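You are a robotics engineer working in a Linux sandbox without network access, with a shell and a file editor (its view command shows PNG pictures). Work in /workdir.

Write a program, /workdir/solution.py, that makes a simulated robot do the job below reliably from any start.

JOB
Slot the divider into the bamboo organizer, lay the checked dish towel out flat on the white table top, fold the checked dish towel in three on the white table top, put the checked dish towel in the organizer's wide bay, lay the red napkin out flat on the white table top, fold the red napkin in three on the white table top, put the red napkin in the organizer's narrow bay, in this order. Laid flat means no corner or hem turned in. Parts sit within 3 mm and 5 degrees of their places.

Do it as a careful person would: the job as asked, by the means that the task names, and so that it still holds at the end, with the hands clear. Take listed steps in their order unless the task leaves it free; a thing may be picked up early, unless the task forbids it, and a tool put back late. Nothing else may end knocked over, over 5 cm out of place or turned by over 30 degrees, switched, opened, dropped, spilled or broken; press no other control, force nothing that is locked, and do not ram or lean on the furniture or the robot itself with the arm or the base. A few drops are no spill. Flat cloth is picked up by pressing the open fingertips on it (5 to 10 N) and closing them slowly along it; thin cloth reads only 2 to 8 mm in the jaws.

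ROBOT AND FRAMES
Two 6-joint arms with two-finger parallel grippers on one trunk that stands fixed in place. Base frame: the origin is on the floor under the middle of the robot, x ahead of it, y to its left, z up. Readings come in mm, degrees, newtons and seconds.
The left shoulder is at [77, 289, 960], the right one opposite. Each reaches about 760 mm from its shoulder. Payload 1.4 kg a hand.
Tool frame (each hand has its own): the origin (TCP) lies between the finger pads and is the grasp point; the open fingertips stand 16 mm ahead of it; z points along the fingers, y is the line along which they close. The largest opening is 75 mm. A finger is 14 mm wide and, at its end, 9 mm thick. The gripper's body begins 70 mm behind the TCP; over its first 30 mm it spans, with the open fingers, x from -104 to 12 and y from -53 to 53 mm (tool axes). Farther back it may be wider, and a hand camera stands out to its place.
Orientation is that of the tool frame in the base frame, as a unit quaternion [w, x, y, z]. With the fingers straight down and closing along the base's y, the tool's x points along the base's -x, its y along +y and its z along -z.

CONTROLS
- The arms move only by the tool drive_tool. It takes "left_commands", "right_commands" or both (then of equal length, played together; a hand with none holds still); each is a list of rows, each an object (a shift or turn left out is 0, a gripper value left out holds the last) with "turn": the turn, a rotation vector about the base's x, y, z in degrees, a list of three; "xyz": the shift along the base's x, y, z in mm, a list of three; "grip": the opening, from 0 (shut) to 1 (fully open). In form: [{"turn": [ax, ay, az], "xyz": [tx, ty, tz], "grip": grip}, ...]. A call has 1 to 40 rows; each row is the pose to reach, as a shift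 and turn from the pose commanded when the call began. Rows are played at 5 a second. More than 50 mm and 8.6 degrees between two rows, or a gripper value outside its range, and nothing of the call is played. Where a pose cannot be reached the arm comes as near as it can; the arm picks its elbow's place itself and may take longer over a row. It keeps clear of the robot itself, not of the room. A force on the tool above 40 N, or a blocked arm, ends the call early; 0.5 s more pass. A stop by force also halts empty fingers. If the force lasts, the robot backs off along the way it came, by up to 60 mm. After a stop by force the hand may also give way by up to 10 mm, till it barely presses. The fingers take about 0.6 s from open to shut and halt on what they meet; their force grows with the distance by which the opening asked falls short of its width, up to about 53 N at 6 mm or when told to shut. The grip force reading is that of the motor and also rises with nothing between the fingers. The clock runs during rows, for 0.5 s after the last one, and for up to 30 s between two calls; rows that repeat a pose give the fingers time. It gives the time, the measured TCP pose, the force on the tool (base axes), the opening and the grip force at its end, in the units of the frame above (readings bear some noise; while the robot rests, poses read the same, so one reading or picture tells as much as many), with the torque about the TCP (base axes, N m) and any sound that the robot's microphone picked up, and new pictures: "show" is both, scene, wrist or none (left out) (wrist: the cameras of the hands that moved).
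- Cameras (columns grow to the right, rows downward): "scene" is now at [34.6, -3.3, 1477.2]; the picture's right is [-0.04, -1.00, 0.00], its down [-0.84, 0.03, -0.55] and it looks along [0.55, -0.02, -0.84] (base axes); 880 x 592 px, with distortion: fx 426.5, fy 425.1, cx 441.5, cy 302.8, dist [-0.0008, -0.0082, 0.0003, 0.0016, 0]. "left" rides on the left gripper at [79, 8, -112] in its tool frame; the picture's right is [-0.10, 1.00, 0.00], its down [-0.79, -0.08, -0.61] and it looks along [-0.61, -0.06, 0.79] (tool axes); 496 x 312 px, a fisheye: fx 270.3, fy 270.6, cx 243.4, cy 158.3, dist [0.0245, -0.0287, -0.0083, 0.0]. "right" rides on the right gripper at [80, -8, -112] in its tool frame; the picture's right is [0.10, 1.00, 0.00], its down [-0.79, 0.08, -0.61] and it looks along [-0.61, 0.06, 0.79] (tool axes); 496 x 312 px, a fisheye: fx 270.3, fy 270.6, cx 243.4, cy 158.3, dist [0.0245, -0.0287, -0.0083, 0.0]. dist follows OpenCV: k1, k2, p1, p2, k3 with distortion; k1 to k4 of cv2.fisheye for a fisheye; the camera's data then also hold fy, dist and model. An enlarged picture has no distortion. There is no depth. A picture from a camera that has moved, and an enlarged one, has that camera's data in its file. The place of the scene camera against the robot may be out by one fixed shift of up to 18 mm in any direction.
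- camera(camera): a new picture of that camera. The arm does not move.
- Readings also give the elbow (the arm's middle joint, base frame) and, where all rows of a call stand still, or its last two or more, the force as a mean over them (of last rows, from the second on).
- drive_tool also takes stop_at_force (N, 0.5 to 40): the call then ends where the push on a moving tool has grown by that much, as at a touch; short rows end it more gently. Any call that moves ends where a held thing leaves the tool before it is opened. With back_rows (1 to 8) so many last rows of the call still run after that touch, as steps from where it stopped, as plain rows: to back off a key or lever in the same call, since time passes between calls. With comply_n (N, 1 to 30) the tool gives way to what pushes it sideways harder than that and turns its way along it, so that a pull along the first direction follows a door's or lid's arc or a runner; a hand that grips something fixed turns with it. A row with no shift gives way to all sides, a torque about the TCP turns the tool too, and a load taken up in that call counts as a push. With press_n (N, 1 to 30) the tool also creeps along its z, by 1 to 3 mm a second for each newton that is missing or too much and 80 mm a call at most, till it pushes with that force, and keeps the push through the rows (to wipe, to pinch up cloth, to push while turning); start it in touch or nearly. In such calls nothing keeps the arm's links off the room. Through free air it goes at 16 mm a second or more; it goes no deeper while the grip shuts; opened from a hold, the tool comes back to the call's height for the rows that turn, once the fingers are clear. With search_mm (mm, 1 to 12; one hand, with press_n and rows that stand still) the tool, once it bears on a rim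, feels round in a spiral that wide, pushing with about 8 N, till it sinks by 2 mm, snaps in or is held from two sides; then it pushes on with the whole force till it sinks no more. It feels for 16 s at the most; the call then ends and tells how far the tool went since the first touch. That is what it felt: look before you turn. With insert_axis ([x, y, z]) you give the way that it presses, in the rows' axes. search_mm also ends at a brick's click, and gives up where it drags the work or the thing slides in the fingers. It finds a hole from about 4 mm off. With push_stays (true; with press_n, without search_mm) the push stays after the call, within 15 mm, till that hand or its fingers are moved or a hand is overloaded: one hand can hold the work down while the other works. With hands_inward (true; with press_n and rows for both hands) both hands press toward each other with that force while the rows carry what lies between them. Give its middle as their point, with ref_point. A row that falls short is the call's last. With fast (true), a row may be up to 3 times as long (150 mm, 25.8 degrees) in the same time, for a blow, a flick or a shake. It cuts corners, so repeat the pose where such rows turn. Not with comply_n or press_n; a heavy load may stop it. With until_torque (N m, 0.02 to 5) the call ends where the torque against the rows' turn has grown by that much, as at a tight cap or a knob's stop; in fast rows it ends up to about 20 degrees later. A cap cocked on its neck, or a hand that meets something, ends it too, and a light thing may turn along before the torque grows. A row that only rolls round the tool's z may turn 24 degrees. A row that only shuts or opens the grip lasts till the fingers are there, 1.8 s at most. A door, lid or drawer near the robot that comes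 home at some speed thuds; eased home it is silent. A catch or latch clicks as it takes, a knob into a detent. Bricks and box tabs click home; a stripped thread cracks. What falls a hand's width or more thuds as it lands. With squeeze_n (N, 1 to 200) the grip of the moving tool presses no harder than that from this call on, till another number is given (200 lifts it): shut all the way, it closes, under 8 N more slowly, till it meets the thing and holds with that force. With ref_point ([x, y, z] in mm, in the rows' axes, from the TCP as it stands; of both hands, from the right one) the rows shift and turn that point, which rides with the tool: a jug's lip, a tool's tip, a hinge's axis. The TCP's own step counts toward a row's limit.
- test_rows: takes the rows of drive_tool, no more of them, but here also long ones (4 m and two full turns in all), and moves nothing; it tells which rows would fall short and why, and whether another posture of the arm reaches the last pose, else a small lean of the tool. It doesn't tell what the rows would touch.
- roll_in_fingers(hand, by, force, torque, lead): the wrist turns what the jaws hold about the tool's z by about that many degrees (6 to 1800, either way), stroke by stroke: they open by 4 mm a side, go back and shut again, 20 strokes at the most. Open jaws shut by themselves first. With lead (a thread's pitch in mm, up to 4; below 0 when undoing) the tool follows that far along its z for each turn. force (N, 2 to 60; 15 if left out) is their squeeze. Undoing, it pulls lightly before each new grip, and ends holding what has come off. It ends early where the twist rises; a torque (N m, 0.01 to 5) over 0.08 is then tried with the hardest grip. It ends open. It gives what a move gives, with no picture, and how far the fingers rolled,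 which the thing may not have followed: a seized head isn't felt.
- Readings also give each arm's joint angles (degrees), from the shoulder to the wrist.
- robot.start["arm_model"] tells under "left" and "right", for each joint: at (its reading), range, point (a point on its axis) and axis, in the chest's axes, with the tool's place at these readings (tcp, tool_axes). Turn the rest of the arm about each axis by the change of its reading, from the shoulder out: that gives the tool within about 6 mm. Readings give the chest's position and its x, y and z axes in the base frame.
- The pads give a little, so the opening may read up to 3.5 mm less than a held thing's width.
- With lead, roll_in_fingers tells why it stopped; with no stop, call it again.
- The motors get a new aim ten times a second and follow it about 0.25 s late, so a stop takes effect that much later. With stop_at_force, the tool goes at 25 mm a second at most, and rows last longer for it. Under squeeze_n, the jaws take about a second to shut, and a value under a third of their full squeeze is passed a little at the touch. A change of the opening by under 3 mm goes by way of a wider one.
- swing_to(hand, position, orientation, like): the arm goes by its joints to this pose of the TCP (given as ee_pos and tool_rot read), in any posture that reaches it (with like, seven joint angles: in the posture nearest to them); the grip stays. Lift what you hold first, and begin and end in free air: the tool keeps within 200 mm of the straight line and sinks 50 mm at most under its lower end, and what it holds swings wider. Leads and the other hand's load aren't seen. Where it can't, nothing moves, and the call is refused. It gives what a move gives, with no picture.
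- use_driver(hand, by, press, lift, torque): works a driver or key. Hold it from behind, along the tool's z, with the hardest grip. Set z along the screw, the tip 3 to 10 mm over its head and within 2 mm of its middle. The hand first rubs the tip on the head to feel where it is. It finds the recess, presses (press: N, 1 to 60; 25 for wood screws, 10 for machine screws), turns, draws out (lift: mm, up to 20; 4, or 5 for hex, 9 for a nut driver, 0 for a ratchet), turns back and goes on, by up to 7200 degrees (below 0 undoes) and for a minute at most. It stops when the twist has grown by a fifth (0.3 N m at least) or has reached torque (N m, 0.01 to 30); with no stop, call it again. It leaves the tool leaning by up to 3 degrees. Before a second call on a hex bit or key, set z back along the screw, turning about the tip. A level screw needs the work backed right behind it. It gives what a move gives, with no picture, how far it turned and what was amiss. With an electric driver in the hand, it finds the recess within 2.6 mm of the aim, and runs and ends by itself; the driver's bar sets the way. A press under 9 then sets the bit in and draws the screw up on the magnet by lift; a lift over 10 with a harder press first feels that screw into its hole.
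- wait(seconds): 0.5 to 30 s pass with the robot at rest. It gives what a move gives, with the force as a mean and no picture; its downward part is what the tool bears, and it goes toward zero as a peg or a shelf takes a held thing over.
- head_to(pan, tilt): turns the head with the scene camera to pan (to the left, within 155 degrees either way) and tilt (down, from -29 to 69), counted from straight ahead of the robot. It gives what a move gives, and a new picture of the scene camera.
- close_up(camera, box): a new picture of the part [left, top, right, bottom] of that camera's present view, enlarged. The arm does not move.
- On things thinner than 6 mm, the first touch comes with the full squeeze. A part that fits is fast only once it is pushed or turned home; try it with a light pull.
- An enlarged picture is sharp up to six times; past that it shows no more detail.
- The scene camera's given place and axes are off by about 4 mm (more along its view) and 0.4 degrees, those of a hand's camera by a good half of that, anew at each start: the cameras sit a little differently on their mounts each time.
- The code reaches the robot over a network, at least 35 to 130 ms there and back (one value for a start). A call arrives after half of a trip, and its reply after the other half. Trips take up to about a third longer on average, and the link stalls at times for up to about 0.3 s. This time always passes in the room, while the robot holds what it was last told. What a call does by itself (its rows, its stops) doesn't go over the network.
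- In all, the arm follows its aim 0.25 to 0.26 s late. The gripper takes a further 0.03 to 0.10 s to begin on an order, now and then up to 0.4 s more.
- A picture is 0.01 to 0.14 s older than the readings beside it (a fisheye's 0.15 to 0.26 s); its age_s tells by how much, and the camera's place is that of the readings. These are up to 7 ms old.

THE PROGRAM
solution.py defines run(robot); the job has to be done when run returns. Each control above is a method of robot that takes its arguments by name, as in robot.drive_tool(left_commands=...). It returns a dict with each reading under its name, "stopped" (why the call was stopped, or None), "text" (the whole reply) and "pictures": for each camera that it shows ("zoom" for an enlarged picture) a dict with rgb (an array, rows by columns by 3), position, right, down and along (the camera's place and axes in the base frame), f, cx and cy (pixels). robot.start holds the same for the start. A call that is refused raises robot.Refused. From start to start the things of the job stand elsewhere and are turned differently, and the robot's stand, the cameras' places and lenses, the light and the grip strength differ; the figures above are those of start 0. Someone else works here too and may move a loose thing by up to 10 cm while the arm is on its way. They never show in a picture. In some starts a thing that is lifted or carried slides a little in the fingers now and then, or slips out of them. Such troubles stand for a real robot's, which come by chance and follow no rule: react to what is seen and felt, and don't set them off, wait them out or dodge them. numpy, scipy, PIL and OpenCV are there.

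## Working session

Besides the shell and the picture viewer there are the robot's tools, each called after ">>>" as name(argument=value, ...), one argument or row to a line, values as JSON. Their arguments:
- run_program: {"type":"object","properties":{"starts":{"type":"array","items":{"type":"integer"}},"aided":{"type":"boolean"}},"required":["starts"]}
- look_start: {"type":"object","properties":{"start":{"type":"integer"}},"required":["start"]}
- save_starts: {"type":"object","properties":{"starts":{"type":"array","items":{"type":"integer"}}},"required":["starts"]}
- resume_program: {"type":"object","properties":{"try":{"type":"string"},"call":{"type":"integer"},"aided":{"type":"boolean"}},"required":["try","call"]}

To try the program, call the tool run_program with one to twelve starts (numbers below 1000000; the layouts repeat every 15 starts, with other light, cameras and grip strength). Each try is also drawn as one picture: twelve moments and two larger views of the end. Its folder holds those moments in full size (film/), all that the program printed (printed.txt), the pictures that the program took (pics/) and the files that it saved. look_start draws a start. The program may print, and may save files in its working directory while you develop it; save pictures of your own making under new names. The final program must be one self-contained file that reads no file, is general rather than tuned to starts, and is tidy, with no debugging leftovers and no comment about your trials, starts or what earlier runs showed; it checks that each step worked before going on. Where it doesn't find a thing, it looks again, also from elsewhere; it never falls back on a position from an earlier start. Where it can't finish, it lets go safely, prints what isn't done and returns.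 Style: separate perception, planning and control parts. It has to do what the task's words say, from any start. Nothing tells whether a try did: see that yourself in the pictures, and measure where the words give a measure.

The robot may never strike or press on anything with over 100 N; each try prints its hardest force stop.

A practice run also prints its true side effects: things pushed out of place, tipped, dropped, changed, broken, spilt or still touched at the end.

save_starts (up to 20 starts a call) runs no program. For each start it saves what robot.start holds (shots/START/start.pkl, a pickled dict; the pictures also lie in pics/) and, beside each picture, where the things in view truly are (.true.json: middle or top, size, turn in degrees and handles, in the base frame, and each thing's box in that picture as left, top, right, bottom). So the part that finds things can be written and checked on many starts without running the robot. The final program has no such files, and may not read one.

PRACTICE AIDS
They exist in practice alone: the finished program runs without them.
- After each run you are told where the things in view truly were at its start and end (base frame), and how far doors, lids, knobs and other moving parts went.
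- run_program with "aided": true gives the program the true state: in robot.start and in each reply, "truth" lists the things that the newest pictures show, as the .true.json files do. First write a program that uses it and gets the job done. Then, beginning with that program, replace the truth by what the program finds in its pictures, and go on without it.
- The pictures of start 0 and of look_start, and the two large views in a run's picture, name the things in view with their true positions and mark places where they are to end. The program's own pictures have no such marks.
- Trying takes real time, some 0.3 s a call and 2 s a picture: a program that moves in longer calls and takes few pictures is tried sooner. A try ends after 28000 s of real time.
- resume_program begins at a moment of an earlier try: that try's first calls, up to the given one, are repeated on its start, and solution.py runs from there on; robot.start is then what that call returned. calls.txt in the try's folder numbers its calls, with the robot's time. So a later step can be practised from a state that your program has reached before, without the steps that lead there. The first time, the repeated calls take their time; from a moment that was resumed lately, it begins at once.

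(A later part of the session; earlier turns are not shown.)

```bash
cd /workdir; cat src/g_cloth.py
```

```text
# ---------------------------------------------------------------------------------------------
# The job: flattening, folding and stowing a cloth
# ---------------------------------------------------------------------------------------------

def set_down(station, goals, press):
    """Lower the fingertips from just above these poses till they press on the cloth."""
    station.arms.move({hand: [goal.shifted(UP * height) for height in (12, 6)] for hand, goal in goals.items()}, [60, SLOW])
    station.arms.touch_down(goals, press)


def land(station, sighting, goals, opening, press, thickness=1.0):
    """Set fingertips on the cloth, see through the hands' cameras where they truly are, and mend that."""
    arms = station.arms
    arms.hover(goals, opening)
    set_down(station, goals, press)
    for hand in goals:
        pose, trim = arms.pose(hand), arms.errors[hand].trim
        sunk = station.level + thickness / 2 + 7 * abs(pose.rot[2, 0]) - pose.tip[2]
        trim[2] = np.clip(sunk, -8, 8)
        shift, likeness = match_views(sighting, arms.hand_picture(hand), arms.pose(hand), arms.opening(hand),
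                                      station.level + thickness)
        log('match', hand, shift, likeness, 'z', sunk, 'off', pose.tip[:2] - shift - goals[hand].tip[:2])  # dev
        if likeness < 0.45:
            raise Setback(f"the {sighting.cloth.name} is not where it was seen")
        if likeness > 0.75 and sunk > -12:
            trim[:2] = -shift
    astray = {hand: goal for hand, goal in goals.items() if norm((arms.pose(hand).tip - goal.tip)[:2]) > 4}
    if astray:
        arms.shift({hand: UP * 14 for hand in astray}, 60)
        set_down(station, astray, press)


def slide_cloth(station, sighting, ways, thickness=1.0, press=3.5):
    """Take the cloth along the table under the shut fingertips."""
    if ways is None:
        raise Setback(f"the {sighting.cloth.name} is out of reach")
    log('slide', {hand: (way[0].tip[:2] - D['off'][:2], way[-1].tip[:2] - D['off'][:2]) for hand, way in ways.items()})  # dev
    land(station, sighting, {hand: way[0] for hand, way in ways.items()}, 0, press, thickness)
    station.arms.slide(ways, press)


def pinch_up(station, sighting, pinches):
    """Pinch the cloth with each hand; a hand that gets nothing tries again."""
    arms = station.arms
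    for attempt, (roll, press) in enumerate(((0, 7), (-1.5, 9), (1.5, 9), (0, 12))):
        goals = {hand: pinch.pose(station.level + 0.5, roll) for hand, pinch in pinches.items()}
        if attempt:
            set_down(station, goals, press)
        else:
            land(station, sighting, goals, PLEAT_WIDTH, press)
        arms.gather(pinches, press)
        log('pinched', {hand: arms.opening(hand) for hand in pinches})  # dev
        pinches = {hand: pinch for hand, pinch in pinches.items() if arms.opening(hand) < 0.45}
        if not pinches:
            return
        arms.smooth_out(pinches)
    raise Setback(f"the fingers do not get hold of the {sighting.cloth.name}")


def flatten(station, cloth, tried):
    """Draw the corners out till the cloth lies flat in its place; gives it as last seen.

    What is still turned in then is let hang over the table's edge, where it falls open; a square cloth is turned
    to bring each of its hems there.
    """
    best, idle, hung = 0.0, 0, False
    for attempt in range(20):
        sighting, home = station.search(station.find_cloth, cloth), station.home(cloth)
        slack, sheet, scene = sighting.slack(), sighting.sheet, (station.level, station.obstacles)
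        placed = norm(sheet.corners() - home.corners()).max() < 20 and sheet.corners()[:, 0].min() > station.front + 3
        if slack < 5.5 + attempt / 4 and placed:
            return sighting
        idle, best = 0 if sighting.cover > best + 0.015 else idle + 1, max(best, sighting.cover)
        if attempt and not idle:
            tried.clear()
        squared = slack < 70 and abs(sighting.turned()) < 10
        ways = None
        if slack > 5.5 and (squared or (idle > 1 and sighting.cover > 0.7)):
            narrow = cloth.length - sheet.span > 18 and cloth.width - sheet.depth < 10
            if cloth.length == cloth.width and (narrow or hung and slack > 15):
                ways, hung = plan_quarter_turn(sighting, home, *scene), False
                log('edge turn', ways is not None)  # dev
            elif not hung or idle > 3:
                ways, hung, best = plan_edge_hang(sighting, home, *scene, station.front), True, 0.0
                log('edge hang', ways is not None)  # dev
        if not station.arms.can_follow(ways):
            choice = plan_slides(sighting, home, *scene, station.front, tried)
            corners, ways = next((slides for slides in choice if station.arms.can_follow(slides[1])), (None, None))
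            tried[corners] += 1
        slide_cloth(station, sighting, ways)
    raise Setback(f"the {cloth.name} does not lie flat")


def fold_in_three(station, sighting):
    """Lift the flat cloth by the crease after its left third and lay that on the right hem."""
    arms, sheet = station.arms, sighting.sheet
    rise, over = fold_arc(sheet.span / 3)
    pinches = next((pinches for pinches in plan_crease_holds(sighting, station.level, station.obstacles)[:40]
                    if arms.can_follow({hand: [pinches[hand].pose(station.level)] + way
                                        for hand, way in carrying(pinches, sheet, rise + over, station.level).items()})), None)
    if pinches is None:
        raise Setback(f"the hands cannot reach both ends of the {sighting.cloth.name}'s crease")
    log('fold', {h: (p.spot - D['off'][:2], round(p.yaw), p.pitch) for h, p in pinches.items()})  # dev
    pinch_up(station, sighting, pinches)
    arms.move(carrying(pinches, sheet, rise, station.level), 70, hold=1)
    arms.move(carrying(pinches, sheet, over, station.level), 70, hold=1)
    log('end', {h: (arms.pose(h).tip - D['off'], round(np.degrees(np.arcsin(arms.pose(h).rot[2, 1]))), arms.opening(h)) for h in SIDE})  # dev
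    [snap(arms, hand, 'end') for hand in SIDE]  # dev
    arms.stand(SIDE, 2, dict.fromkeys(SIDE, 20))
    arms.move(carrying(pinches, sheet, over[-1] + np.array([(-30, 0, 0), (-34, 35, 0)]), station.level), 60)


def take_strip(station, sighting):
    """Let the folded strip's end jut over the table's edge and clamp all its layers there; gives the place on the edge."""
    arms, sheet = station.arms, sighting.sheet
    slide_cloth(station, sighting, plan_overhang(sighting, station.level, station.obstacles, station.front), thickness=6)
    edge = at_height([station.front, sheet.centre[1]], station.level)
    poses, widths = scooping(edge)
    arms.move({"right": [arms.pose("right").shifted(UP * 25), poses[0]]}, CARRY, {"right": FULL_OPENING})
    arms.move({"right": poses[1:2]}, 60, hold=2)
    snap(arms, 'right', 'dip')  # dev
    arms.move({"right": poses[2:3]}, SLOW, hold=2)
    arms.work_through("right", poses[2:], widths[2:])
    snap(arms, 'right', 'clamp'); log('clamped', arms.opening('right'))  # dev
    if arms.opening("right") < 2.0:
        raise Setback(f"the fingers do not get hold of the folded {sighting.cloth.name}")
    return edge


def stow(station, sighting):
    """Take the folded strip by its near end and lay it into its bay."""
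    arms, cloth = station.arms, sighting.cloth
    station.find_organizer()
    edge = take_strip(station, sighting)
    tail = station.look_for(station.find_cloth, cloth, 4).line[:, 0]
    hanging = np.clip(np.percentile(tail, 92) - arms.pose("right").tip[0], cloth.width - 70, cloth.width - 20)
    log('hanging', np.percentile(tail, 92) - arms.pose("right").tip[0], 'bite', cloth.width - hanging)  # dev
    arms.move({"right": stowing_ways(edge, cloth, hanging, station.bay(cloth), station.level)[0]}, 100, hold=2)
    arms.errors["right"].trim[:] = 0
    for _ in range(3):
        _, crossing, laying, wiping = stowing_ways(edge, cloth, hanging, station.bay(cloth), station.level)
        arms.move({"right": crossing}, CARRY, hold=2)
        if station.organizer_stays():
            break
        arms.move({"right": crossing[:1]}, CARRY, hold=2)
        station.look_for(station.find_organizer)
    snap(arms, 'right', 'hang'); log('hang', arms.opening('right'))  # dev
    arms.move({"right": laying}, [CARRY, CARRY, 80, 80, 80, 80], hold=2)
    log('laid', arms.pose('right').tip - D['off'], arms.opening('right')); snap(arms, 'right', 'laid')  # dev
    arms.stand(["right"], 3, {"right": 22})
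    arms.move({"right": wiping}, 60)


def nudge(station, sighting, shift):
    """Draw a strip along the floor of its bay."""
    ways = plan_nudge(sighting, station.bay(sighting.cloth), shift, station.level)
    if ways is None:
        raise Setback(f"the fingers cannot reach the {sighting.cloth.name} in its bay")
    station.arms.hover({"right": ways["right"][0]}, 0)
    set_down(station, {"right": ways["right"][0]}, 3.5)
    station.arms.slide(ways, 3.5, 40)


def put_away(station, cloth, done):
    """Look how the cloth lies and take the step that this calls for, till it lies folded in its bay."""
    reason, nudges, tried = "it does not come to lie well", 0, Counter()
    for _ in range(12):
        try:
            sighting = station.search(station.find_cloth, cloth, 6)
            station.find_organizer()
            if done[cloth] and station.bay(cloth).beyond(sighting.middle) < 0:
                sighting = station.find_cloth(cloth, ORGANIZER_FLOOR + 4)
                shift = misplacement(sighting, station.bay(cloth))
                zoom(station, 'done', (320, -480), (680, -160)); log(truth(cloth.name))  # dev
                if shift is None or nudges == 3:
                    done[cloth] = 3
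                    return
                nudges += 1
                nudge(station, sighting, shift)
            elif done[cloth] and sighting.fold_error() < 22:
                done[cloth] = 2
                keep(station, 'fold' + cloth.name[0])  # dev
                stow(station, sighting)
            else:
                done[cloth] = 0
                sighting = flatten(station, cloth, tried)
                done[cloth] = 1
                keep(station, 'flat' + cloth.name[0])  # dev
                fold_in_three(station, sighting)
        except Setback as setback:
            reason = setback
            let_go(station)
    raise Setback(reason)
```

```bash
cd /workdir; cat src/a_base.py src/c_plan.py
```

```text
"""Slot the divider into the organizer, then flatten, fold in three and stow the towel and the napkin.

Parts: geometry, the arm model, perception, planning, control, and the job that ties them together.
Lengths are in mm, angles in degrees, forces in newtons, all in the base frame.
"""
import re
from collections import Counter
from contextlib import suppress
from dataclasses import dataclass
from itertools import combinations, permutations, product, takewhile

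import cv2
import numpy as np
from scipy import ndimage, optimize
from scipy.spatial.transform import Rotation

SIDE = {"left": 1.0, "right": -1.0}
OTHER = {"left": "right", "right": "left"}
UP = np.array([0.0, 0.0, 1.0])


class Setback(Exception):
    """A step did not work; the caller may look again and retry."""


# ---------------------------------------------------------------------------------------------
# Geometry
# ---------------------------------------------------------------------------------------------

def norm(v):
    return np.linalg.norm(v, axis=-1)


def unit(v):
    v = np.asarray(v, float)
    return v / np.maximum(norm(v), 1e-9)[..., None]


def heading(angle):
    """The level unit vector (x, y) with this bearing."""
    return np.array([np.cos(np.radians(angle)), np.sin(np.radians(angle))])


def bearing(v):
    return np.degrees(np.arctan2(v[1], v[0]))


def wrap(angle, period=360.0):
    return (angle + period / 2) % period - period / 2


def leftward(v):
    return np.array([-v[1], v[0]])


def at_height(xy, z):
    return np.array([xy[0], xy[1], z], float)


def turn(axis, angle):
    return Rotation.from_rotvec(unit(axis) * angle, degrees=True).as_matrix()


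def turn_between(start, end):
    """The rotation vector that takes one orientation to another."""
    return Rotation.from_matrix(end @ start.T).as_rotvec(degrees=True)


# ---------------------------------------------------------------------------------------------
# Arm model
# ---------------------------------------------------------------------------------------------

FINGER_REACH = 16.0
FULL_OPENING = 75.0
FOOT = {hand: np.array([60.0, 300.0 * side, 960.0]) for hand, side in SIDE.items()}
SHOULDER_OFFSET, UPPER_ARM, FOREARM, FOREARM_KINK, WRIST_LINK = 20.0, 264.0, 252.3, 13.8, 74.1
STAND_FRONT, STAND_TOP = 172.0, 850.0
WRIST_TO_TCP = np.array([44.0, 0.0, 166.3])
JOINT_LOW = np.array([-148.0, -88.0, 28.0, -88.0, 2.0, -118.0])
JOINT_HIGH = np.array([173.0, 118.0, 175.0, 84.0, 178.0, 118.0])
# Balls (x, y, z, radius in the tool frame) that cover the fingers, the gripper and its camera.
HAND_BALLS = np.array([
    [0, 0, 0, 18], [-8, 0, -32, 32], [-20, 25, -78, 36], [-20, -25, -78, 36], [-72, 22, -85, 36],
    [-72, -22, -85, 36], [-44, 0, -128, 38], [35, 0, -105, 18], [82, 0, -114, 22]], float)
# A finger's outline: height over the tip, reach toward the tool's -x, thickness.
FINGER_OUTLINE = np.array([[0, 7, 4], [10, 15, 6], [20, 23, 8], [30, 32, 12], [40, 41, 16], [48, 49, 20],
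                           [55, 60, 23], [62, 77, 26], [68, 100, 28]], float)


@dataclass
class Pose:
    """A hand's fingertip point and tool orientation."""
    tip: np.ndarray
    rot: np.ndarray

    @property
    def tcp(self):
        return self.tip - FINGER_REACH * self.rot[:, 2]

    def shifted(self, shift):
        return Pose(self.tip + shift, self.rot)

    def turned(self, axis, angle):
        return Pose(self.tip, turn(axis, angle) @ self.rot)

    def toward(self, other, share):
        part = Rotation.from_rotvec(turn_between(self.rot, other.rot) * share, degrees=True)
        return Pose(self.tip + (other.tip - self.tip) * share, part.as_matrix() @ self.rot)


def pointing(yaw=0.0, pitch=0.0, roll=0.0):
    """Fingers down, facing `yaw`; `pitch` swings them that way and `roll` to its left."""
    facing = Rotation.from_euler("ZXY", [yaw, roll, -pitch], degrees=True)
    return facing.as_matrix() @ np.diag([-1.0, 1.0, -1.0])


def azimuth(hand, point):
    return bearing(np.asarray(point)[:2] - FOOT[hand][:2])


def posture(hand, pose):
    """Joint angles and link points for a pose, or None where the arm is too short."""
    wrist = pose.tcp - pose.rot @ WRIST_TO_TCP
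    swing = azimuth(hand, wrist)
    out, across = at_height(heading(swing), 0), at_height(heading(swing + 90), 0)
    fingers = pose.rot[:, 2]
    dip = np.arctan2(fingers @ out, fingers[2]) % (2 * np.pi)
    along = np.sin(dip) * out + np.cos(dip) * UP
    front = np.sin(dip) * UP - np.cos(dip) * out
    shoulder, knuckle = FOOT[hand] + SHOULDER_OFFSET * out, wrist - WRIST_LINK * along
    span = knuckle - shoulder
    cosine = (span @ span - UPPER_ARM ** 2 - FOREARM ** 2) / (2 * UPPER_ARM * FOREARM)
    if abs(cosine) > 1:
        return None
    bend = np.arccos(cosine)
    lift = np.arctan2(span @ out, span[2]) - np.arctan2(FOREARM * np.sin(bend), UPPER_ARM + FOREARM * cosine)
    elbow = shoulder + UPPER_ARM * (np.sin(lift) * out + np.cos(lift) * UP)
    angles = np.degrees([0, lift, bend, dip - lift - bend, np.arccos(np.clip(fingers @ across, -1, 1)),
                         np.arctan2(pose.rot[:, 1] @ front, -pose.rot[:, 0] @ front)])
    angles += [-SIDE[hand] * swing, 0, FOREARM_KINK, -FOREARM_KINK, 0, 0]
    over = np.cos(lift + bend) * -out + np.sin(lift + bend) * UP
    return angles, (shoulder, elbow, elbow + 55 * over, knuckle, wrist, front)


def joint_room(hand, pose):
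    """Degrees left to the nearest joint limit; negative where the pose is out of reach."""
    found = posture(hand, pose)
    return -99.0 if found is None else min((found[0] - JOINT_LOW).min(), (JOINT_HIGH - found[0]).min())


def stand_room(pose):
    """How far the hand's camera keeps from the crossbar of the robot's stand."""
    x, _, z = pose.tcp + pose.rot @ HAND_BALLS[-1, :3]
    return max(x - STAND_FRONT, z - STAND_TOP) - HAND_BALLS[-1, 3]


def within_reach(hand, pose, room=3.0):
    """The pose with the fingers leant just as far as the stand and the arm's length need."""
    for _ in range(30):
        if stand_room(pose) > 3:
            break
        pose = pose.turned([0, 1, 0], 1.0)
    axis = at_height(heading(azimuth(hand, pose.tip) - 90), 0)
    for lean in np.arange(0.0, 80.0, 1.5):
        leant = pose.turned(axis, lean)
        if joint_room(hand, leant) >= room:
            return leant
    return pose


def hand_balls(pose):
    return np.c_[pose.tcp + HAND_BALLS[:, :3] @ pose.rot.T, HAND_BALLS[:, 3]]


def hand_points(pose, opening):
    """Points on the outline of the fingers and on the camera's underside."""
    points = [[x, way * (opening / 2 + thickness), -height] for height, reach, thickness in FINGER_OUTLINE
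              for x in (7, -reach / 2, -reach) for way in (-1, 1)]
    points += [[x, y, z] for x, z in ((82, -122), (99, -139)) for y in (-22, 22)]
    return pose.tip + np.array(points) @ pose.rot.T


def arm_balls(hand, pose):
    """Balls (x, y, z, radius) that cover the whole arm."""
    found = posture(hand, pose)
    if found is None:
        return hand_balls(pose)
    shoulder, elbow, crest, knuckle, wrist, front = found[1]
    links = [(shoulder, elbow, 46, 6), (crest, knuckle, 46, 6), (wrist, wrist + 72 * front, 36, 3)]
    balls = [np.c_[np.linspace(a, b, count), np.full(count, radius)] for a, b, radius, count in links]
    return np.vstack(balls + [hand_balls(pose)])


def gap_between(first, second):
    """The least distance between two sets of balls."""
    return (norm(first[:, None, :3] - second[None, :, :3]) - first[:, None, 3] - second[None, :, 3]).min()


def arm_gap(poses):
    return gap_between(*(arm_balls(hand, poses[hand]) for hand in SIDE))


class ArmErrors:
    """How a hand's true pose, in the frame that the scene camera measures in, differs from its reading.

    The model is an offset for each joint, a shift of the whole arm and a shift of the hand.
    """
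    SPREAD = np.array([0.5, 0.15, 0.15, 3.0, 2.5, 4.0, 10.0, 10.0, 10.0, 0.4, 0.4, 0.4])

    def __init__(self, hand):
        self.hand = hand
        self.values = np.zeros(len(self.SPREAD))
        self.trim = np.zeros(3)
        self.camera = np.zeros(3)

    def effects(self, pose):
        """The shift and turn of the fingertips for a unit of each model value."""
        shoulder, elbow, _, knuckle, wrist, front = posture(self.hand, within_reach(self.hand, pose, -20))[1]
        across = at_height(heading(azimuth(self.hand, wrist) + 90), 0)
        joints = [(FOOT[self.hand], UP), (shoulder, across), (elbow, across), (knuckle, across),
                  (wrist, front), (wrist, pose.rot[:, 2])]
        turning = [np.r_[np.radians(np.cross(axis, pose.tip - point)), axis] for point, axis in joints]
        return np.c_[np.transpose(turning), np.eye(6, 3), np.eye(6, 3) @ pose.rot]

    def correct(self, pose, sign=1.0):
        """The true pose for a reading; with sign -1, the reading for a true pose."""
        error = self.effects(pose) @ self.values + np.r_[self.trim, 0, 0, 0]
        return displaced(pose, sign * error)


def displaced(pose, error):
    return Pose(pose.tip + error[:3], Rotation.from_rotvec(error[3:], degrees=True).as_matrix() @ pose.rot)


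# ---------------------------------------------------------------------------------------------
# Planning
# ---------------------------------------------------------------------------------------------

JOINT_MARGIN, MOST_FACING = 10.0, 125.0
SLIDE_INSET, STRETCH, HEEL, TRAIL = 15.5, 4.5, 5.0, 8.0
PLEAT_WIDTH, PLEAT_INSET, FOLD_LEAN = 56.0, 13.0, 28.0
OVERHANG = 18.0
WAITING = np.array([330.0, -480.0])
HOVER = 22.0
PARKED = {hand: Pose(np.array([250.0, 400.0 * side, 1005.0]), pointing(25 * side, 5)) for hand, side in SIDE.items()}


def leant_apart(ways, gap=22.0):
    """The waypoints with each hand leant to its own side just as far as the arms need to pass each other."""
    def leant(poses, lean):
        return {hand: pose.turned([1, 0, 0], -SIDE[hand] * lean) for hand, pose in poses.items()}

    if len(ways) < 2:
        return ways
    steps = [dict(zip(ways, poses)) for poses in zip(*ways.values())]
    leans = [next((lean for lean in range(0, 24, 3) if arm_gap(
        {hand: within_reach(hand, pose) for hand, pose in leant(poses, lean).items()}) > gap), 24) for poses in steps]
    steps = [leant(poses, lean) for poses, lean in zip(steps, ndimage.maximum_filter1d(leans, 3))]
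    return {hand: [poses[hand] for poses in steps] for hand in ways}


def exits(poses):
    """Ways up from these poses and out to the hands' own sides, the plainest first."""
    for rise, aside in product((80.0, 35.0), (0.0, 90.0)):
        ways = {}
        for hand, pose in poses.items():
            top = pose.shifted(UP * rise)
            out = at_height(heading(azimuth(hand, pose.tip) + 90 * SIDE[hand]), 0.3) * aside
            ways[hand] = [top, top.shifted(out)]
        yield leant_apart(ways)


def ways_down(goals):
    """Ways to come down on these poses from above, the plainest first."""
    return ({hand: ways[hand][::-1] + [goal] for hand, goal in goals.items()} for ways in exits(goals))


def ways_out(poses):
    """Ways from these poses to the parked ones, the plainest first."""
    high = all(pose.tip[2] > PARKED[hand].tip[2] - 100 for hand, pose in poses.items())
    return ({hand: ways[hand] + [PARKED[hand]] for hand in poses}
            for ways in [{hand: [pose, pose] for hand, pose in poses.items()}] * high + list(exits(poses)))


def clearance(pose, opening, obstacles):
    return min([box.distance(hand_points(pose, opening)).min() for box in obstacles], default=99.0)


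def lowered(pose, level, obstacles):
    """The pose brought down to just over the table, or over what stands on it there."""
    while pose.tip[2] > level + 25 and clearance(pose.shifted(-5 * UP), 30, obstacles) > 12:
        pose = pose.shifted(-5 * UP)
    return pose


def home_sheet(cloth, organizer, rest, front):
    """Where a cloth is to lie flat: beside the organizer, between the table's front edge and the divider's rest."""
    near = np.clip(rest.corners()[:, 0].min() - 18 - cloth.width, front + 8, front + 25)
    middle = organizer.corners()[:, 1].max() + 41 + TOWEL.length / 2 + (TOWEL.length - cloth.length) / 4
    return Sheet(np.array([near + cloth.width / 2, middle]), 0.0, cloth.width, cloth.length)


def slide_way(hand, places, level, obstacles):
    """The hand's poses with its fingertips at these places, for as far as it can follow them."""
    def fits(pose):
        return (joint_room(hand, pose) >= JOINT_MARGIN and pose.rot[2, 2] < -np.cos(np.radians(37))
                and clearance(pose, 0, obstacles) > 5)

    def pose_at(place, twist):
        facing = np.clip(azimuth(hand, place) + twist, -MOST_FACING, MOST_FACING)
        pose = within_reach(hand, Pose(at_height(place, level), pointing(facing, 12)), JOINT_MARGIN + 2)
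        return pose.shifted(at_height(HEEL * unit(pose.rot[:2, 2]), 0))

    return max((list(takewhile(fits, (pose_at(place, twist) for place in places))) for twist in (0, 45, -45, 90, -90)), key=len)


def side_by_side(ways):
    """The ways brought to one length and leant apart; None where the arms cannot follow them together."""
    count = max(len(way) for way in ways.values())
    ways = leant_apart({hand: way + way[-1:] * (count - len(way)) for hand, way in ways.items()}, 30)
    apart = len(ways) == 1 or all(arm_gap(dict(zip(ways, poses))) > 25 for poses in zip(*ways.values()))
    return ways if apart and all(joint_room(hand, pose) > JOINT_MARGIN / 2 for hand in ways for pose in ways[hand]) else None


def spans(corners):
    return norm(corners[:, None] - corners)


def disorder(corners, goal):
    """How far four corners are from lying spread out at those of the goal."""
    return np.clip(spans(goal) - spans(corners), 0, None).sum() / 2 + 0.4 * norm(corners - goal).sum()


def dragged(corners, shifts, goal):
    """Where the corners come to lie when some are shifted and draw the others after them."""
    corners, lengths = corners.copy(), spans(goal)
    for _ in range(8):
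        for i, shift in shifts.items():
            corners[i] += shift / 8
        for i, j in permutations(range(4), 2):
            if i not in shifts and norm(corners[i] - corners[j]) > lengths[i, j]:
                corners[i] = corners[j] + unit(corners[i] - corners[j]) * lengths[i, j]
    return corners


def plan_slides(sighting, home, level, obstacles, front, tried):
    """Ways on which fingertips draw one or two corners home, those that spread the cloth most first.

    `tried` counts how often each choice of corners has been used in vain.
    """
    outward = [unit(ahead * home.ahead + across * home.across) for ahead, across in Sheet.SIGNS]
    corners = [sighting.corner_toward(heading(bearing(way) + sighting.turned())) for way in outward]
    points, goal, ways = np.array([corner.point for corner in corners]), home.corners(), {}
    for hand, i in product(SIDE, range(4)):
        start = sighting.inset(corners[i].point, -corners[i].outward, SLIDE_INSET)
        end = goal[i] + np.sqrt(2) * (STRETCH - SLIDE_INSET) * outward[i]
        if start[0] > front + 8:
            ways[hand, i] = slide_way(hand, np.linspace(start, end, 11), level, obstacles)

    def worth(keys):
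        shifts = {i: (goal[i] - points[i]) * (len(ways[hand, i]) - 1) / 10 for hand, i in keys}
        doubt = sum(max(corners[i].flaw - 1.2, 0) * min(norm(shift), 100) / 2 for i, shift in shifts.items())
        strain = np.mean([norm(ways[key][0].tip - FOOT[key[0]]) for key in keys]) / 150
        return (4 * len(keys) - disorder(dragged(points, shifts, goal), goal) - doubt - strain
                - 15 * tried[frozenset(shifts)])

    singles = [key for key in ways if ways[key]]
    pairs = [(a, b) for a, b in combinations(singles, 2) if a[0] != b[0] and norm(points[a[1]] - points[b[1]]) > 100]
    for keys in sorted([(key,) for key in singles] + pairs, key=worth, reverse=True):
        yield frozenset(i for _, i in keys), side_by_side({key[0]: ways[key] for key in keys})


def plan_edge_hang(sighting, home, level, obstacles, front):
    """Ways on which fingertips push most of the cloth over the table's edge and draw it home again, or None."""
    sheet, ways, behind, inside = sighting.sheet, {}, 60.0, 24.0
    for hand, side in SIDE.items():
        start = sighting.inset(sheet.point(sheet.depth / 2 - behind, side * sheet.span / 2), -side * sheet.across, inside)
        back = home.point(home.depth / 2 - behind + TRAIL, side * (home.span / 2 - inside + 2))
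        out = [front + 24, back[1]]
        places = np.vstack([np.linspace(start, out, 7), np.linspace(out, back, 7)[1:]])
        ways[hand] = slide_way(hand, places, level, obstacles)
        if len(ways[hand]) < len(places):
            return None
    return side_by_side(ways)


def plan_quarter_turn(sighting, home, level, obstacles):
    """Ways on which fingertips near two opposite corners swing the cloth round till its left hem is the near one, or None."""
    sheet, ways, shares = sighting.sheet, {}, np.linspace(0, 1, 9)
    drift = home.point(-5, -40) - sheet.centre
    for hand, side in SIDE.items():
        spoke = sheet.point(side * 0.36 * sheet.depth, side * 0.36 * sheet.span) - sheet.centre
        places = [sheet.centre + share * drift + norm(spoke) * heading(bearing(spoke) + share * (94 - sheet.yaw))
                  for share in shares]
        ways[hand] = slide_way(hand, places, level, obstacles)
        if len(ways[hand]) < len(places):
            return None
    return side_by_side(ways)


@dataclass
class Pinch:
    """Open fingertips come down on both sides of `spot` and close across the bearing `yaw`."""
    spot: np.ndarray
    yaw: float
    pitch: float
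    cost: float = 0.0

    def pose(self, height, roll=0.0):
        return Pose(at_height(self.spot, height), pointing(self.yaw, self.pitch, roll))


def pinch_options(hand, spot, facing, level, obstacles, slant=30.0):
    """The ways in which a hand that faces about this bearing can pinch at a spot, the easiest first."""
    options = []
    for skew, pitch in product(np.arange(-slant, slant + 1, 15.0), np.arange(2.0, 38.5, 6.0)):
        pinch = Pinch(np.asarray(spot, float), facing + skew, pitch)
        pose = pinch.pose(level)
        if min(joint_room(hand, pose), joint_room(hand, pinch.pose(level + 25))) < JOINT_MARGIN or stand_room(pose) < 6:
            continue
        room = clearance(pose, PLEAT_WIDTH, obstacles)
        if room > 3:
            pinch.cost = (skew / 15) ** 2 + ((pitch - 28) / 25) ** 2 + max(12 - room, 0) / 12
            options.append(pinch)
    return sorted(options, key=lambda pinch: pinch.cost)


def plan_crease_holds(sighting, level, obstacles):
    """Pairs of pinches at both ends of the crease a third of the way in from the cloth's left hem, the easiest first."""
    sheet, pairs = sighting.sheet, []
    spots = [sighting.inset(sheet.point(end * sheet.depth / 2, sheet.span / 6), -end * sheet.ahead, PLEAT_INSET) + 3 * sheet.ahead
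             for end in (-1, 1)]
    for order in permutations(spots):
        options = [[(pinch, arm_balls(hand, pinch.pose(level + 10))) for pinch in pinch_options(hand, spot, sheet.yaw, level, obstacles)]
                   for hand, spot in zip(SIDE, order)]
        for (left, left_balls), (right, right_balls) in product(*options):
            gap = gap_between(left_balls, right_balls)
            if gap > 16:
                pairs.append((left.cost + right.cost + (max(28 - gap, 0) / 15) ** 2, {"left": left, "right": right}))
    return [pinches for _, pinches in sorted(pairs, key=lambda pair: pair[0])]


def fold_arc(panel):
    """Places (to the left, up, lean) through which the held crease rises by a panel and goes over onto the right hem.

    The rise draws the right hem some way after it, which keeps the end of the arc within reach.
    """
    height, fold = panel - 3, 10 - 0.28 * panel
    rise = [(0.0, 30.0, 6.0), (10.0, height, 14.0)]
    over = [(fold, height, 18.0), (fold - 0.5 * height, 0.87 * height, 22.0),
            (fold - 0.87 * (height - 8), 0.5 * height, 26.0), (fold - height + 8, 13.0, FOLD_LEAN)]
    return rise, over


def carrying(pinches, sheet, places, level):
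    """The hands' ways with the cloth taut between them, through places counted from the pinches.

    The hands lean to the right by up to the given angle, as far as their reach and the other arm allow.
    """
    middle = np.mean([pinch.spot for pinch in pinches.values()], axis=0)
    ways = {hand: [] for hand in pinches}
    for aside, up, most in places:
        poses = {hand: pinch.pose(level + up).shifted(at_height(aside * sheet.across + 2 * unit(pinch.spot - middle), 0))
                 for hand, pinch in pinches.items()}
        for hand in ("right", "left"):
            choice = [poses[hand].turned(at_height(sheet.ahead, 0), lean) for lean in np.arange(most, -30.0, -3.0)]
            poses[hand] = max(choice, key=lambda pose: 5 * min(joint_room(hand, pose), JOINT_MARGIN)
                              + (hand == "left") * min(arm_gap({**poses, hand: pose}), 23))
            ways[hand].append(poses[hand])
    return ways


def plan_overhang(sighting, level, obstacles, front):
    """The way on which the right fingertips square the folded strip and draw its end out over the table's edge, or None."""
    sheet, behind = sighting.sheet, 55.0
    start = sighting.inset(sheet.point(-sheet.depth / 2, 0), sheet.ahead, 0) + behind * sheet.ahead
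    end = [front - OVERHANG - TRAIL + behind, sheet.centre[1]]
    way = slide_way("right", np.linspace(start, end, 3), level, obstacles)
    if len(way) < 3:
        return None
    return {"right": [Pose(pose.tip, way[0].turned(UP, -sheet.yaw * i / 2).rot) for i, pose in enumerate(way)]}


def scooping(edge):
    """Poses and openings by which the near finger dips below the table's edge, comes up under the strip and clamps it."""
    poses, widths = [], []
    for ahead, up, width, roll in ((-33, 45, 75, 25), (-33, -19, 75, 25), (-10, -21, 75, 31), (-8, -7, 55, 31),
                                   (-5, 6, 30, 31), (0, 10, 12, 31), (4, 11, 0, 31)):
        rot = pointing(90, 0, -roll)
        poses.append(Pose(edge + [ahead, 0, up] - rot[:, 1] * width / 2, rot))
        widths.append(width)
    return poses, widths


def stowing_ways(edge, cloth, hanging, bay, level):
    """Lift the strip by its end, brush its tail over the bay's near wall, lay it down and wipe the held end flat.

    `hanging` is the strip's length from the fingertips on.
    """
    def holding(point, yaw, least_roll):
        choice = [Pose(point, pointing(yaw + across, 0, -roll)) for across in (90, 82) for roll in np.arange(least_roll, 60.0, 2.0)]
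        return next((pose for pose in choice if joint_room("right", pose) > JOINT_MARGIN), choice[0])

    def in_line(ahead, height, least_roll):
        return holding(at_height(bay.point(ahead, 0), level + height), bay.yaw, least_roll)

    wall, end = -bay.depth / 2, hanging - cloth.width / 2
    rising = [holding(edge + [ahead, 0, height], 0, 31) for ahead, height in ((10, 0.3 * hanging), (60, hanging + 20))]
    crossing = [holding(edge + [50, -30, hanging + 75], 0, 31), in_line(wall - 20, hanging + 75, 24)]
    laying = [in_line(wall - 45, hanging + 60, 20), in_line(wall - 45, hanging + 8, 16), in_line(wall + 60, 0.85 * hanging, 16),
              in_line(wall + 140, 0.45 * hanging, 0), in_line(end - 25, 30, 0), in_line(end, 20, 0)]
    wiping = [in_line(min(end + 35, -wall - 36), height, 0) for height in (26, 90)]
    return rising, crossing, laying, wiping


def plan_nudge(sighting, bay, shift, level):
    """The way on which the right fingertips draw a strip that lies in its bay by this shift, or None."""
    height = DIVIDER_SIZE[2] + ORGANIZER_FLOOR
    walls = [Box.standing(bay.point(ahead * bay.depth, across * bay.span), level, bay.yaw, np.array([bay.depth, bay.span, height]))
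             for ahead, across in ((1, 0), (-1, 0), (0, 1), (0, -1))]
    for lead in np.arange(85.0, 0.0, -15.0):
        start = bay.point((sighting.sheet.centre - bay.centre) @ bay.ahead + lead * unit(shift) @ bay.ahead, 0)
        way = slide_way("right", np.linspace(start, start + shift + TRAIL / 2 * unit(shift), 3), level + 8, walls)
        if len(way) == 3:
            return {"right": way}
    return None


@dataclass
class DividerGrasp:
    """The open hand at the divider's top edge, the shut hand, and the divider as it then stands."""
    open_pose: Pose
    shut_pose: Pose
    divider: Box


def plan_divider_grasp(divider):
    """Grip the top edge near its middle; where the arm must lean across the divider, this tips toward the hand."""
    along = at_height(heading(wrap(divider.yaw - 50, 180) + 50), 0)
    away, yaw = np.cross(along, UP), bearing(along)
    leans = [turn(-along, lean) for lean in range(0, 58, 2)]
    best = np.inf, None
    for pitch, offset in product((28.0, 20.0), (0.0, 12.0, 24.0)):
        rot, top = pointing(yaw, pitch), divider.point([0, 0, DIVIDER_SIZE[2] / 2]) - along * offset
        hinge = top - away * REST_SIZE[1] / 2 - UP * (DIVIDER_SIZE[2] + REST_FLOOR)
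        opened = [Pose(top - lean @ (13 * UP + 10 * (lean @ away)[2] * away), lean @ rot) for lean in leans]
        shut = [Pose(hinge + lean @ (top - 23 * UP - hinge), lean @ rot) for lean in leans]
        first, second = (next((i for i, pose in enumerate(poses) if joint_room("right", pose) > 5), np.inf)
                         for poses in (opened, shut))
        if first + second + offset / 10 < best[0]:
            tipped = Box(hinge + leans[second] @ (divider.centre - hinge), leans[second] @ turn(UP, yaw), DIVIDER_SIZE)
            best = first + second + offset / 10, DividerGrasp(opened[first], shut[second], tipped)
    return best[1]


def entering(seat, depth, tilt=4.5):
    """The tilted divider on its slanting way into the slot, with its near, lower corner `depth` under the rim.

    That corner enters between the ribs and meets the near wall before the far end comes down.
    """
    corner, gap = DIVIDER_SIZE * [-0.5, 0, -0.5], 3.2 - min(depth, 28) / 3.6
    return seat.moved([gap + ORGANIZER_WALL - ORGANIZER_SIZE[0] / 2, 0, corner[2] + RIM - depth], pitch=-tilt).moved(-corner)


class Carried:
    """A box in a hand."""

    def __init__(self, pose, box):
        self.offset, self.rot, self.size = (box.centre - pose.tip) @ pose.rot, pose.rot.T @ box.rot, box.size

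    def box(self, pose):
        return Box(pose.tip + pose.rot @ self.offset, pose.rot @ self.rot, self.size)

    def pose(self, box):
        rot = box.rot @ self.rot.T
        return Pose(box.centre - rot @ self.offset, rot)
```

```bash
cd /workdir; cat src/d_ctl.py src/e_retry.py src/h_run.py
```

```text
# ---------------------------------------------------------------------------------------------
# Control
# ---------------------------------------------------------------------------------------------

FAST, CARRY, SLOW = 210.0, 120.0, 40.0
PRESS_GIVE = 1.8
PLANNED_GAP, LEAST_GAP = 11.0, 2.0
ROWS_PER_SECOND, ROWS_PER_CALL, ROW_TURN = 5.0, 40, 7.5
DOWN_SPEEDS, OUT_SPEEDS = [FAST, CARRY, CARRY], [CARRY, FAST, FAST]


class Arms:
    """Both arms, moved in true poses and kept clear of each other."""

    def __init__(self, robot):
        self.robot = robot
        self.state = dict(robot.start)
        self.settled = True
        self.errors = {hand: ArmErrors(hand) for hand in SIDE}

    def call(self, control, **arguments):
        try:
            reply = getattr(self.robot, control)(**arguments)
        except self.robot.Refused as refusal:
            raise Setback(f"{control} was refused: {refusal}") from refusal
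        self.state.update(reply)
        self.settled = control == "wait" or (self.settled and control not in ("drive_tool", "swing_to"))
        return reply

    def reading(self, hand):
        w, x, y, z = self.state[hand + "_tool_rot"]
        rot = Rotation.from_quat([x, y, z, w]).as_matrix()
        return Pose(np.array(self.state[hand + "_ee_pos"]) + FINGER_REACH * rot[:, 2], rot)

    def pose(self, hand):
        return self.errors[hand].correct(self.reading(hand))

    def force(self, hand):
        return np.array(self.state[hand + "_wrist_force"], float)

    def opening(self, hand):
        return self.state[hand + "_opening"]

    def hand_picture(self, hand):
        """A picture from the hand's camera, taken once the hand is at rest."""
        if not self.settled:
            self.call("wait", seconds=0.8)
        data = self.call("camera", camera=hand)["pictures"][hand]
        return Picture(data).remount(self.reading(hand), self.pose(hand), self.errors[hand].camera)

    def aim(self, hand, pose):
        """The reading at which the hand truly stands at the pose, leant if reaching needs it."""
        return within_reach(hand, self.errors[hand].correct(pose, -1), 4.0)

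    def play(self, rows, grips=None, heed_slips=True, **options):
        """Drive through read poses, one a row; gives why it stopped early, or None.

        `grips` gives a hand one opening (mm), or one for each row.
        """
        count, first, origins = len(next(iter(rows.values()))), 0, None
        while first < count:
            origins, last, commands = origins or {hand: self.reading(hand) for hand in rows}, first + ROWS_PER_CALL, {}
            for hand, poses in rows.items():
                lines = [{"xyz": (pose.tcp - origins[hand].tcp).tolist(),
                          "turn": turn_between(origins[hand].rot, pose.rot).tolist()} for pose in poses[first:last]]
                if grips and hand in grips:
                    for line, width in zip(lines, np.broadcast_to(grips[hand], count)[first:]):
                        line["grip"] = float(width / FULL_OPENING)
                commands[hand + "_commands"] = lines
            reply = self.call("drive_tool", **commands, **options)
            if reply["stopped"] and (heed_slips or "left the tool" not in reply["stopped"]):
                return reply["stopped"]
            short = re.search(r"(?:as far as the arm can:|stopped in) row (\d+)", reply["text"])
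            first = first + int(short.group(1)) if short else min(last, count)
            origins = None if short else {hand: poses[first - 1] for hand, poses in rows.items()}
        return None

    def readings(self):
        return {hand: self.reading(hand) for hand in SIDE}

    def corrected(self, readings):
        return {hand: self.errors[hand].correct(pose) for hand, pose in readings.items()}

    def route(self, ways, speed, start=None):
        """Rows through the waypoints, at these speeds (mm/s) for the legs, eased in and out."""
        track, clock = [start or self.readings()], [0.0]
        here = self.corrected(track[0])
        legs = len(next(iter(ways.values())))
        for leg, leg_speed in enumerate(np.broadcast_to(speed, legs)):
            goal = {hand: ways[hand][leg] for hand in ways}
            parts = 1 + int(max(max(norm(goal[h].tip - here[h].tip) / 25, norm(turn_between(here[h].rot, goal[h].rot)) / 8)
                                for h in ways))
            for part in range(1, parts + 1):
                last, step = track[-1], {h: self.aim(h, here[h].toward(goal[h], part / parts)) for h in ways}
                clock.append(clock[-1] + 1e-3 + max(
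                    max(norm(step[h].tcp - last[h].tcp) * ROWS_PER_SECOND / leg_speed,
                        norm(turn_between(last[h].rot, step[h].rot)) / ROW_TURN) for h in ways))
                track.append(step)
            here = goal
        count, paces = 0, np.zeros(0)
        while paces.sum() < clock[-1]:
            count += 1
            paces = np.minimum(1.0, 0.45 * np.minimum(np.arange(count) + 1, count - np.arange(count)))
        marks = np.interp(np.cumsum(paces) * clock[-1] / paces.sum(), clock, np.arange(len(clock)))
        firsts = np.minimum(marks.astype(int), len(track) - 2)
        return {h: [track[i][h].toward(track[i + 1][h], mark - i) for i, mark in zip(firsts, marks)] for h in ways}

    def passable(self, rows, start, gap=LEAST_GAP):
        """Whether the arms keep this far apart and within their joints' ranges on these rows."""
        standing = self.corrected(start)
        least_gap = min(gap, arm_gap(standing) - 5)
        least_room = min(-4.0, *(joint_room(hand, start[hand]) - 3 for hand in rows))
        return all(arm_gap({**standing, **self.corrected(row)}) > least_gap
                   and all(joint_room(hand, pose) > least_room for hand, pose in row.items())
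                   for row in (dict(zip(rows, poses)) for poses in zip(*rows.values())))

    def after(self, start, ways, speed, gap):
        """The readings at the end of these ways; None where the arms cannot pass along them."""
        rows = self.route(ways, speed, start)
        return {**start, **{hand: poses[-1] for hand, poses in rows.items()}} if self.passable(rows, start, gap) else None

    def find_moves(self, start, choice, poses, speed, gap=PLANNED_GAP):
        """Passable ways out of `choice(poses)`, for the hands together or else in turn, and the readings after them."""
        for groups in [[list(poses)]] + [[[hand], [OTHER[hand]]] for hand in poses if len(poses) > 1]:
            moves, now = [], start
            for group in groups:
                trials = ((ways, self.after(now, ways, speed, gap)) for ways in choice({hand: poses[hand] for hand in group}))
                ways, now = next((trial for trial in trials if trial[1]), (None, None))
                if not now:
                    break
                moves.append(ways)
            else:
                return moves, now
        return None, None

    def can_follow(self, ways):
        """Whether the hands can come down on these ways, follow them and draw back again."""
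        if not ways:
            return False
        now = self.find_moves(self.readings(), ways_down, {h: way[0].shifted(UP * HOVER) for h, way in ways.items()}, DOWN_SPEEDS)[1]
        now = now and self.after(now, {hand: way + [way[-1].shifted(UP * HOVER)] for hand, way in ways.items()}, CARRY, PLANNED_GAP)
        return bool(now and self.find_moves(now, ways_out, self.corrected({h: now[h] for h in ways}), OUT_SPEEDS)[1])

    def move(self, ways, speed=FAST, grips=None, hold=0, **options):
        """Move hands through lists of true poses; a Setback if they cannot pass or do not arrive."""
        rows = {hand: poses + poses[-1:] * hold for hand, poses in self.route(ways, speed).items()}
        if not self.passable(rows, self.readings()):
            raise Setback("the arms cannot pass along their ways")
        stopped = self.play(rows, grips, **options)
        if stopped and "left the tool" in stopped:
            raise Setback("the held thing slipped out")
        if stopped:
            raise Setback(stopped)
        if max(norm(self.reading(hand).tip - rows[hand][-1].tip) for hand in rows) > 50:
            raise Setback("a hand did not arrive")

    def shift(self, shifts, speed=SLOW, **options):
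        self.move({hand: [self.pose(hand).shifted(shift)] for hand, shift in shifts.items()}, speed, **options)

    def stand(self, hands, rows, grips=None, **options):
        return self.play({hand: [self.reading(hand)] * rows for hand in hands}, grips, **options)

    def get_there(self, choice, poses, speed, **options):
        moves = next(filter(None, (self.find_moves(self.readings(), choice, poses, speed, gap)[0]
                                   for gap in (PLANNED_GAP, LEAST_GAP + 2))), None)
        if not moves:
            raise Setback("the arms find no way past each other")
        for ways in moves:
            self.move(ways, speed, **options)

    def hover(self, goals, opening):
        """Come down from above to just over these poses."""
        self.get_there(ways_down, {hand: goal.shifted(UP * HOVER) for hand, goal in goals.items()}, DOWN_SPEEDS,
                       grips=dict.fromkeys(goals, opening), hold=1)

    def park(self):
        """Rise and draw back out of the scene camera's view; where no way is found, the arms swing back by their joints."""
        def away():
            return {hand: self.pose(hand) for hand in SIDE if norm(self.pose(hand).tip - PARKED[hand].tip) > 40}

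        with suppress(Setback):
            if away():
                self.get_there(ways_out, away(), OUT_SPEEDS, heed_slips=False)
        for hand in list(away()) * 2:
            with suppress(Setback):
                if hand in away():
                    self.swing_back(hand)
        if away():
            raise Setback("the arms cannot draw back")
        for errors in self.errors.values():
            errors.trim[:] = 0

    def swing_back(self, hand):
        log('swing back', hand)  # dev
        with suppress(Setback):
            self.play({hand: [self.reading(hand).shifted(UP * height) for height in range(15, 121, 15)]}, heed_slips=False)
        goal = self.aim(hand, PARKED[hand])
        x, y, z, w = Rotation.from_matrix(goal.rot).as_quat()
        self.call("swing_to", hand=hand, position=goal.tcp.tolist(), orientation=[w, x, y, z],
                  like=list(self.robot.start[hand + "_joint angles"]))

    def touch_down(self, hands, press):
        """Let the fingertips sink till they bear on what is below them with about `press` newtons."""
        for _ in range(12):
            before = {hand: self.reading(hand).tip[2] for hand in hands}
            self.press({hand: [self.reading(hand)] * 4 for hand in hands}, press)
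            if all(before[h] - self.reading(h).tip[2] < 2 or self.force(h)[2] > max(0.8 * press, 5) for h in hands):
                return
        raise Setback("the fingers meet nothing below them")

    def press(self, rows, press, grips=None):
        """Play rows while the fingertips keep pressing down."""
        stopped = self.play(rows, grips, heed_slips=False, press_n=press, insert_axis=[0, 0, -1])
        if stopped:
            raise Setback(stopped)

    def slide(self, ways, press, speed=80.0):
        """Draw the fingertips, which rest at the ways' beginnings, along them with a light push."""
        offsets = {hand: self.pose(hand).tip - way[0].tip for hand, way in ways.items()}
        rows = self.route({hand: [pose.shifted(offsets[hand]) for pose in way[1:]] for hand, way in ways.items()}, speed)
        self.press({hand: poses + poses[-1:] * 2 for hand, poses in rows.items()}, press)
        self.shift({hand: UP * 18 for hand in ways}, 60)

    def work_through(self, hand, poses, widths, rows=4):
        """Move a hand through these poses with an opening for each, in so many rows from one to the next."""
        shares = np.arange(1, rows + 1) / rows
        steps = [self.aim(hand, start.toward(end, share)) for start, end in zip(poses, poses[1:]) for share in shares]
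        grips = [start + (end - start) * share for start, end in zip(widths, widths[1:]) for share in shares]
        stopped = self.play({hand: steps + steps[-1:] * 3}, {hand: grips + grips[-1:] * 3}, heed_slips=False)
        if stopped:
            raise Setback(stopped)

    def work_fingers(self, hands, widths, press):
        """Take the pressing fingers through these openings, with a slight creep that keeps the joints from sticking."""
        rows = {hand: [self.reading(hand).shifted(0.3 * row * at_height(self.reading(hand).rot[:2, 1], 0))
                       for row in range(len(widths))] for hand in hands}
        self.press(rows, press, dict.fromkeys(hands, widths))

    def gather(self, hands, press):
        """Shut the open fingertips slowly along the cloth that they press on, and lift a little."""
        self.work_fingers(hands, PLEAT_WIDTH * np.array([0.8, 0.6, 0.4, 0.2, 0, 0]), press)
        self.play(self.route({hand: [self.pose(hand).shifted(UP * 12)] for hand in hands}, 30))

    def smooth_out(self, hands, press=6.0):
        """Let go by undoing the pinch, which presses the gathered cloth flat again."""
        self.touch_down(hands, press)
        self.work_fingers(hands, PLEAT_WIDTH * np.array([0.2, 0.4, 0.6, 0.8, 1, 1, 1]), press)
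        self.shift({hand: UP * 25 for hand in hands}, 60)


def let_go(station):
    """Lower whatever the hands hold to just over what lies below, open them and draw back."""
    arms = station.arms
    holding = [hand for hand in SIDE if 0.45 < arms.opening(hand) < 15]
    if holding:
        with suppress(Setback):
            arms.move({hand: [lowered(arms.pose(hand), station.level, station.obstacles)] for hand in holding}, 80)
        arms.stand(holding, 3, dict.fromkeys(holding, 30), heed_slips=False)
    arms.park()


def retry(station, count, step, *arguments):
    """Try a step up to `count` times, letting go in between."""
    for _ in range(count - 1):
        try:
            return step(station, *arguments)
        except Setback:
            let_go(station)
    return step(station, *arguments)


def run(robot):
    station, done = Station(robot), Counter()
    try:
        get_ready(station)
        slot_divider(station)
        done["divider"] = 1
        keep(station, 's0')  # dev
        for cloth in (TOWEL, NAPKIN):
            put_away(station, cloth, done)
        print("Done: the divider is in its slot, and both cloths lie folded in their bays.")
    except Setback as setback:
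        with suppress(Setback):
            let_go(station)
        left = ["slot the divider"][done["divider"]:]
        for cloth in (TOWEL, NAPKIN):
            left += [f"{step} the {cloth.name}" for step in ("lay flat", "fold", "stow")][done[cloth]:]
        print(f"Stopped, as {setback}. Not done: {', '.join(left)}.")
```

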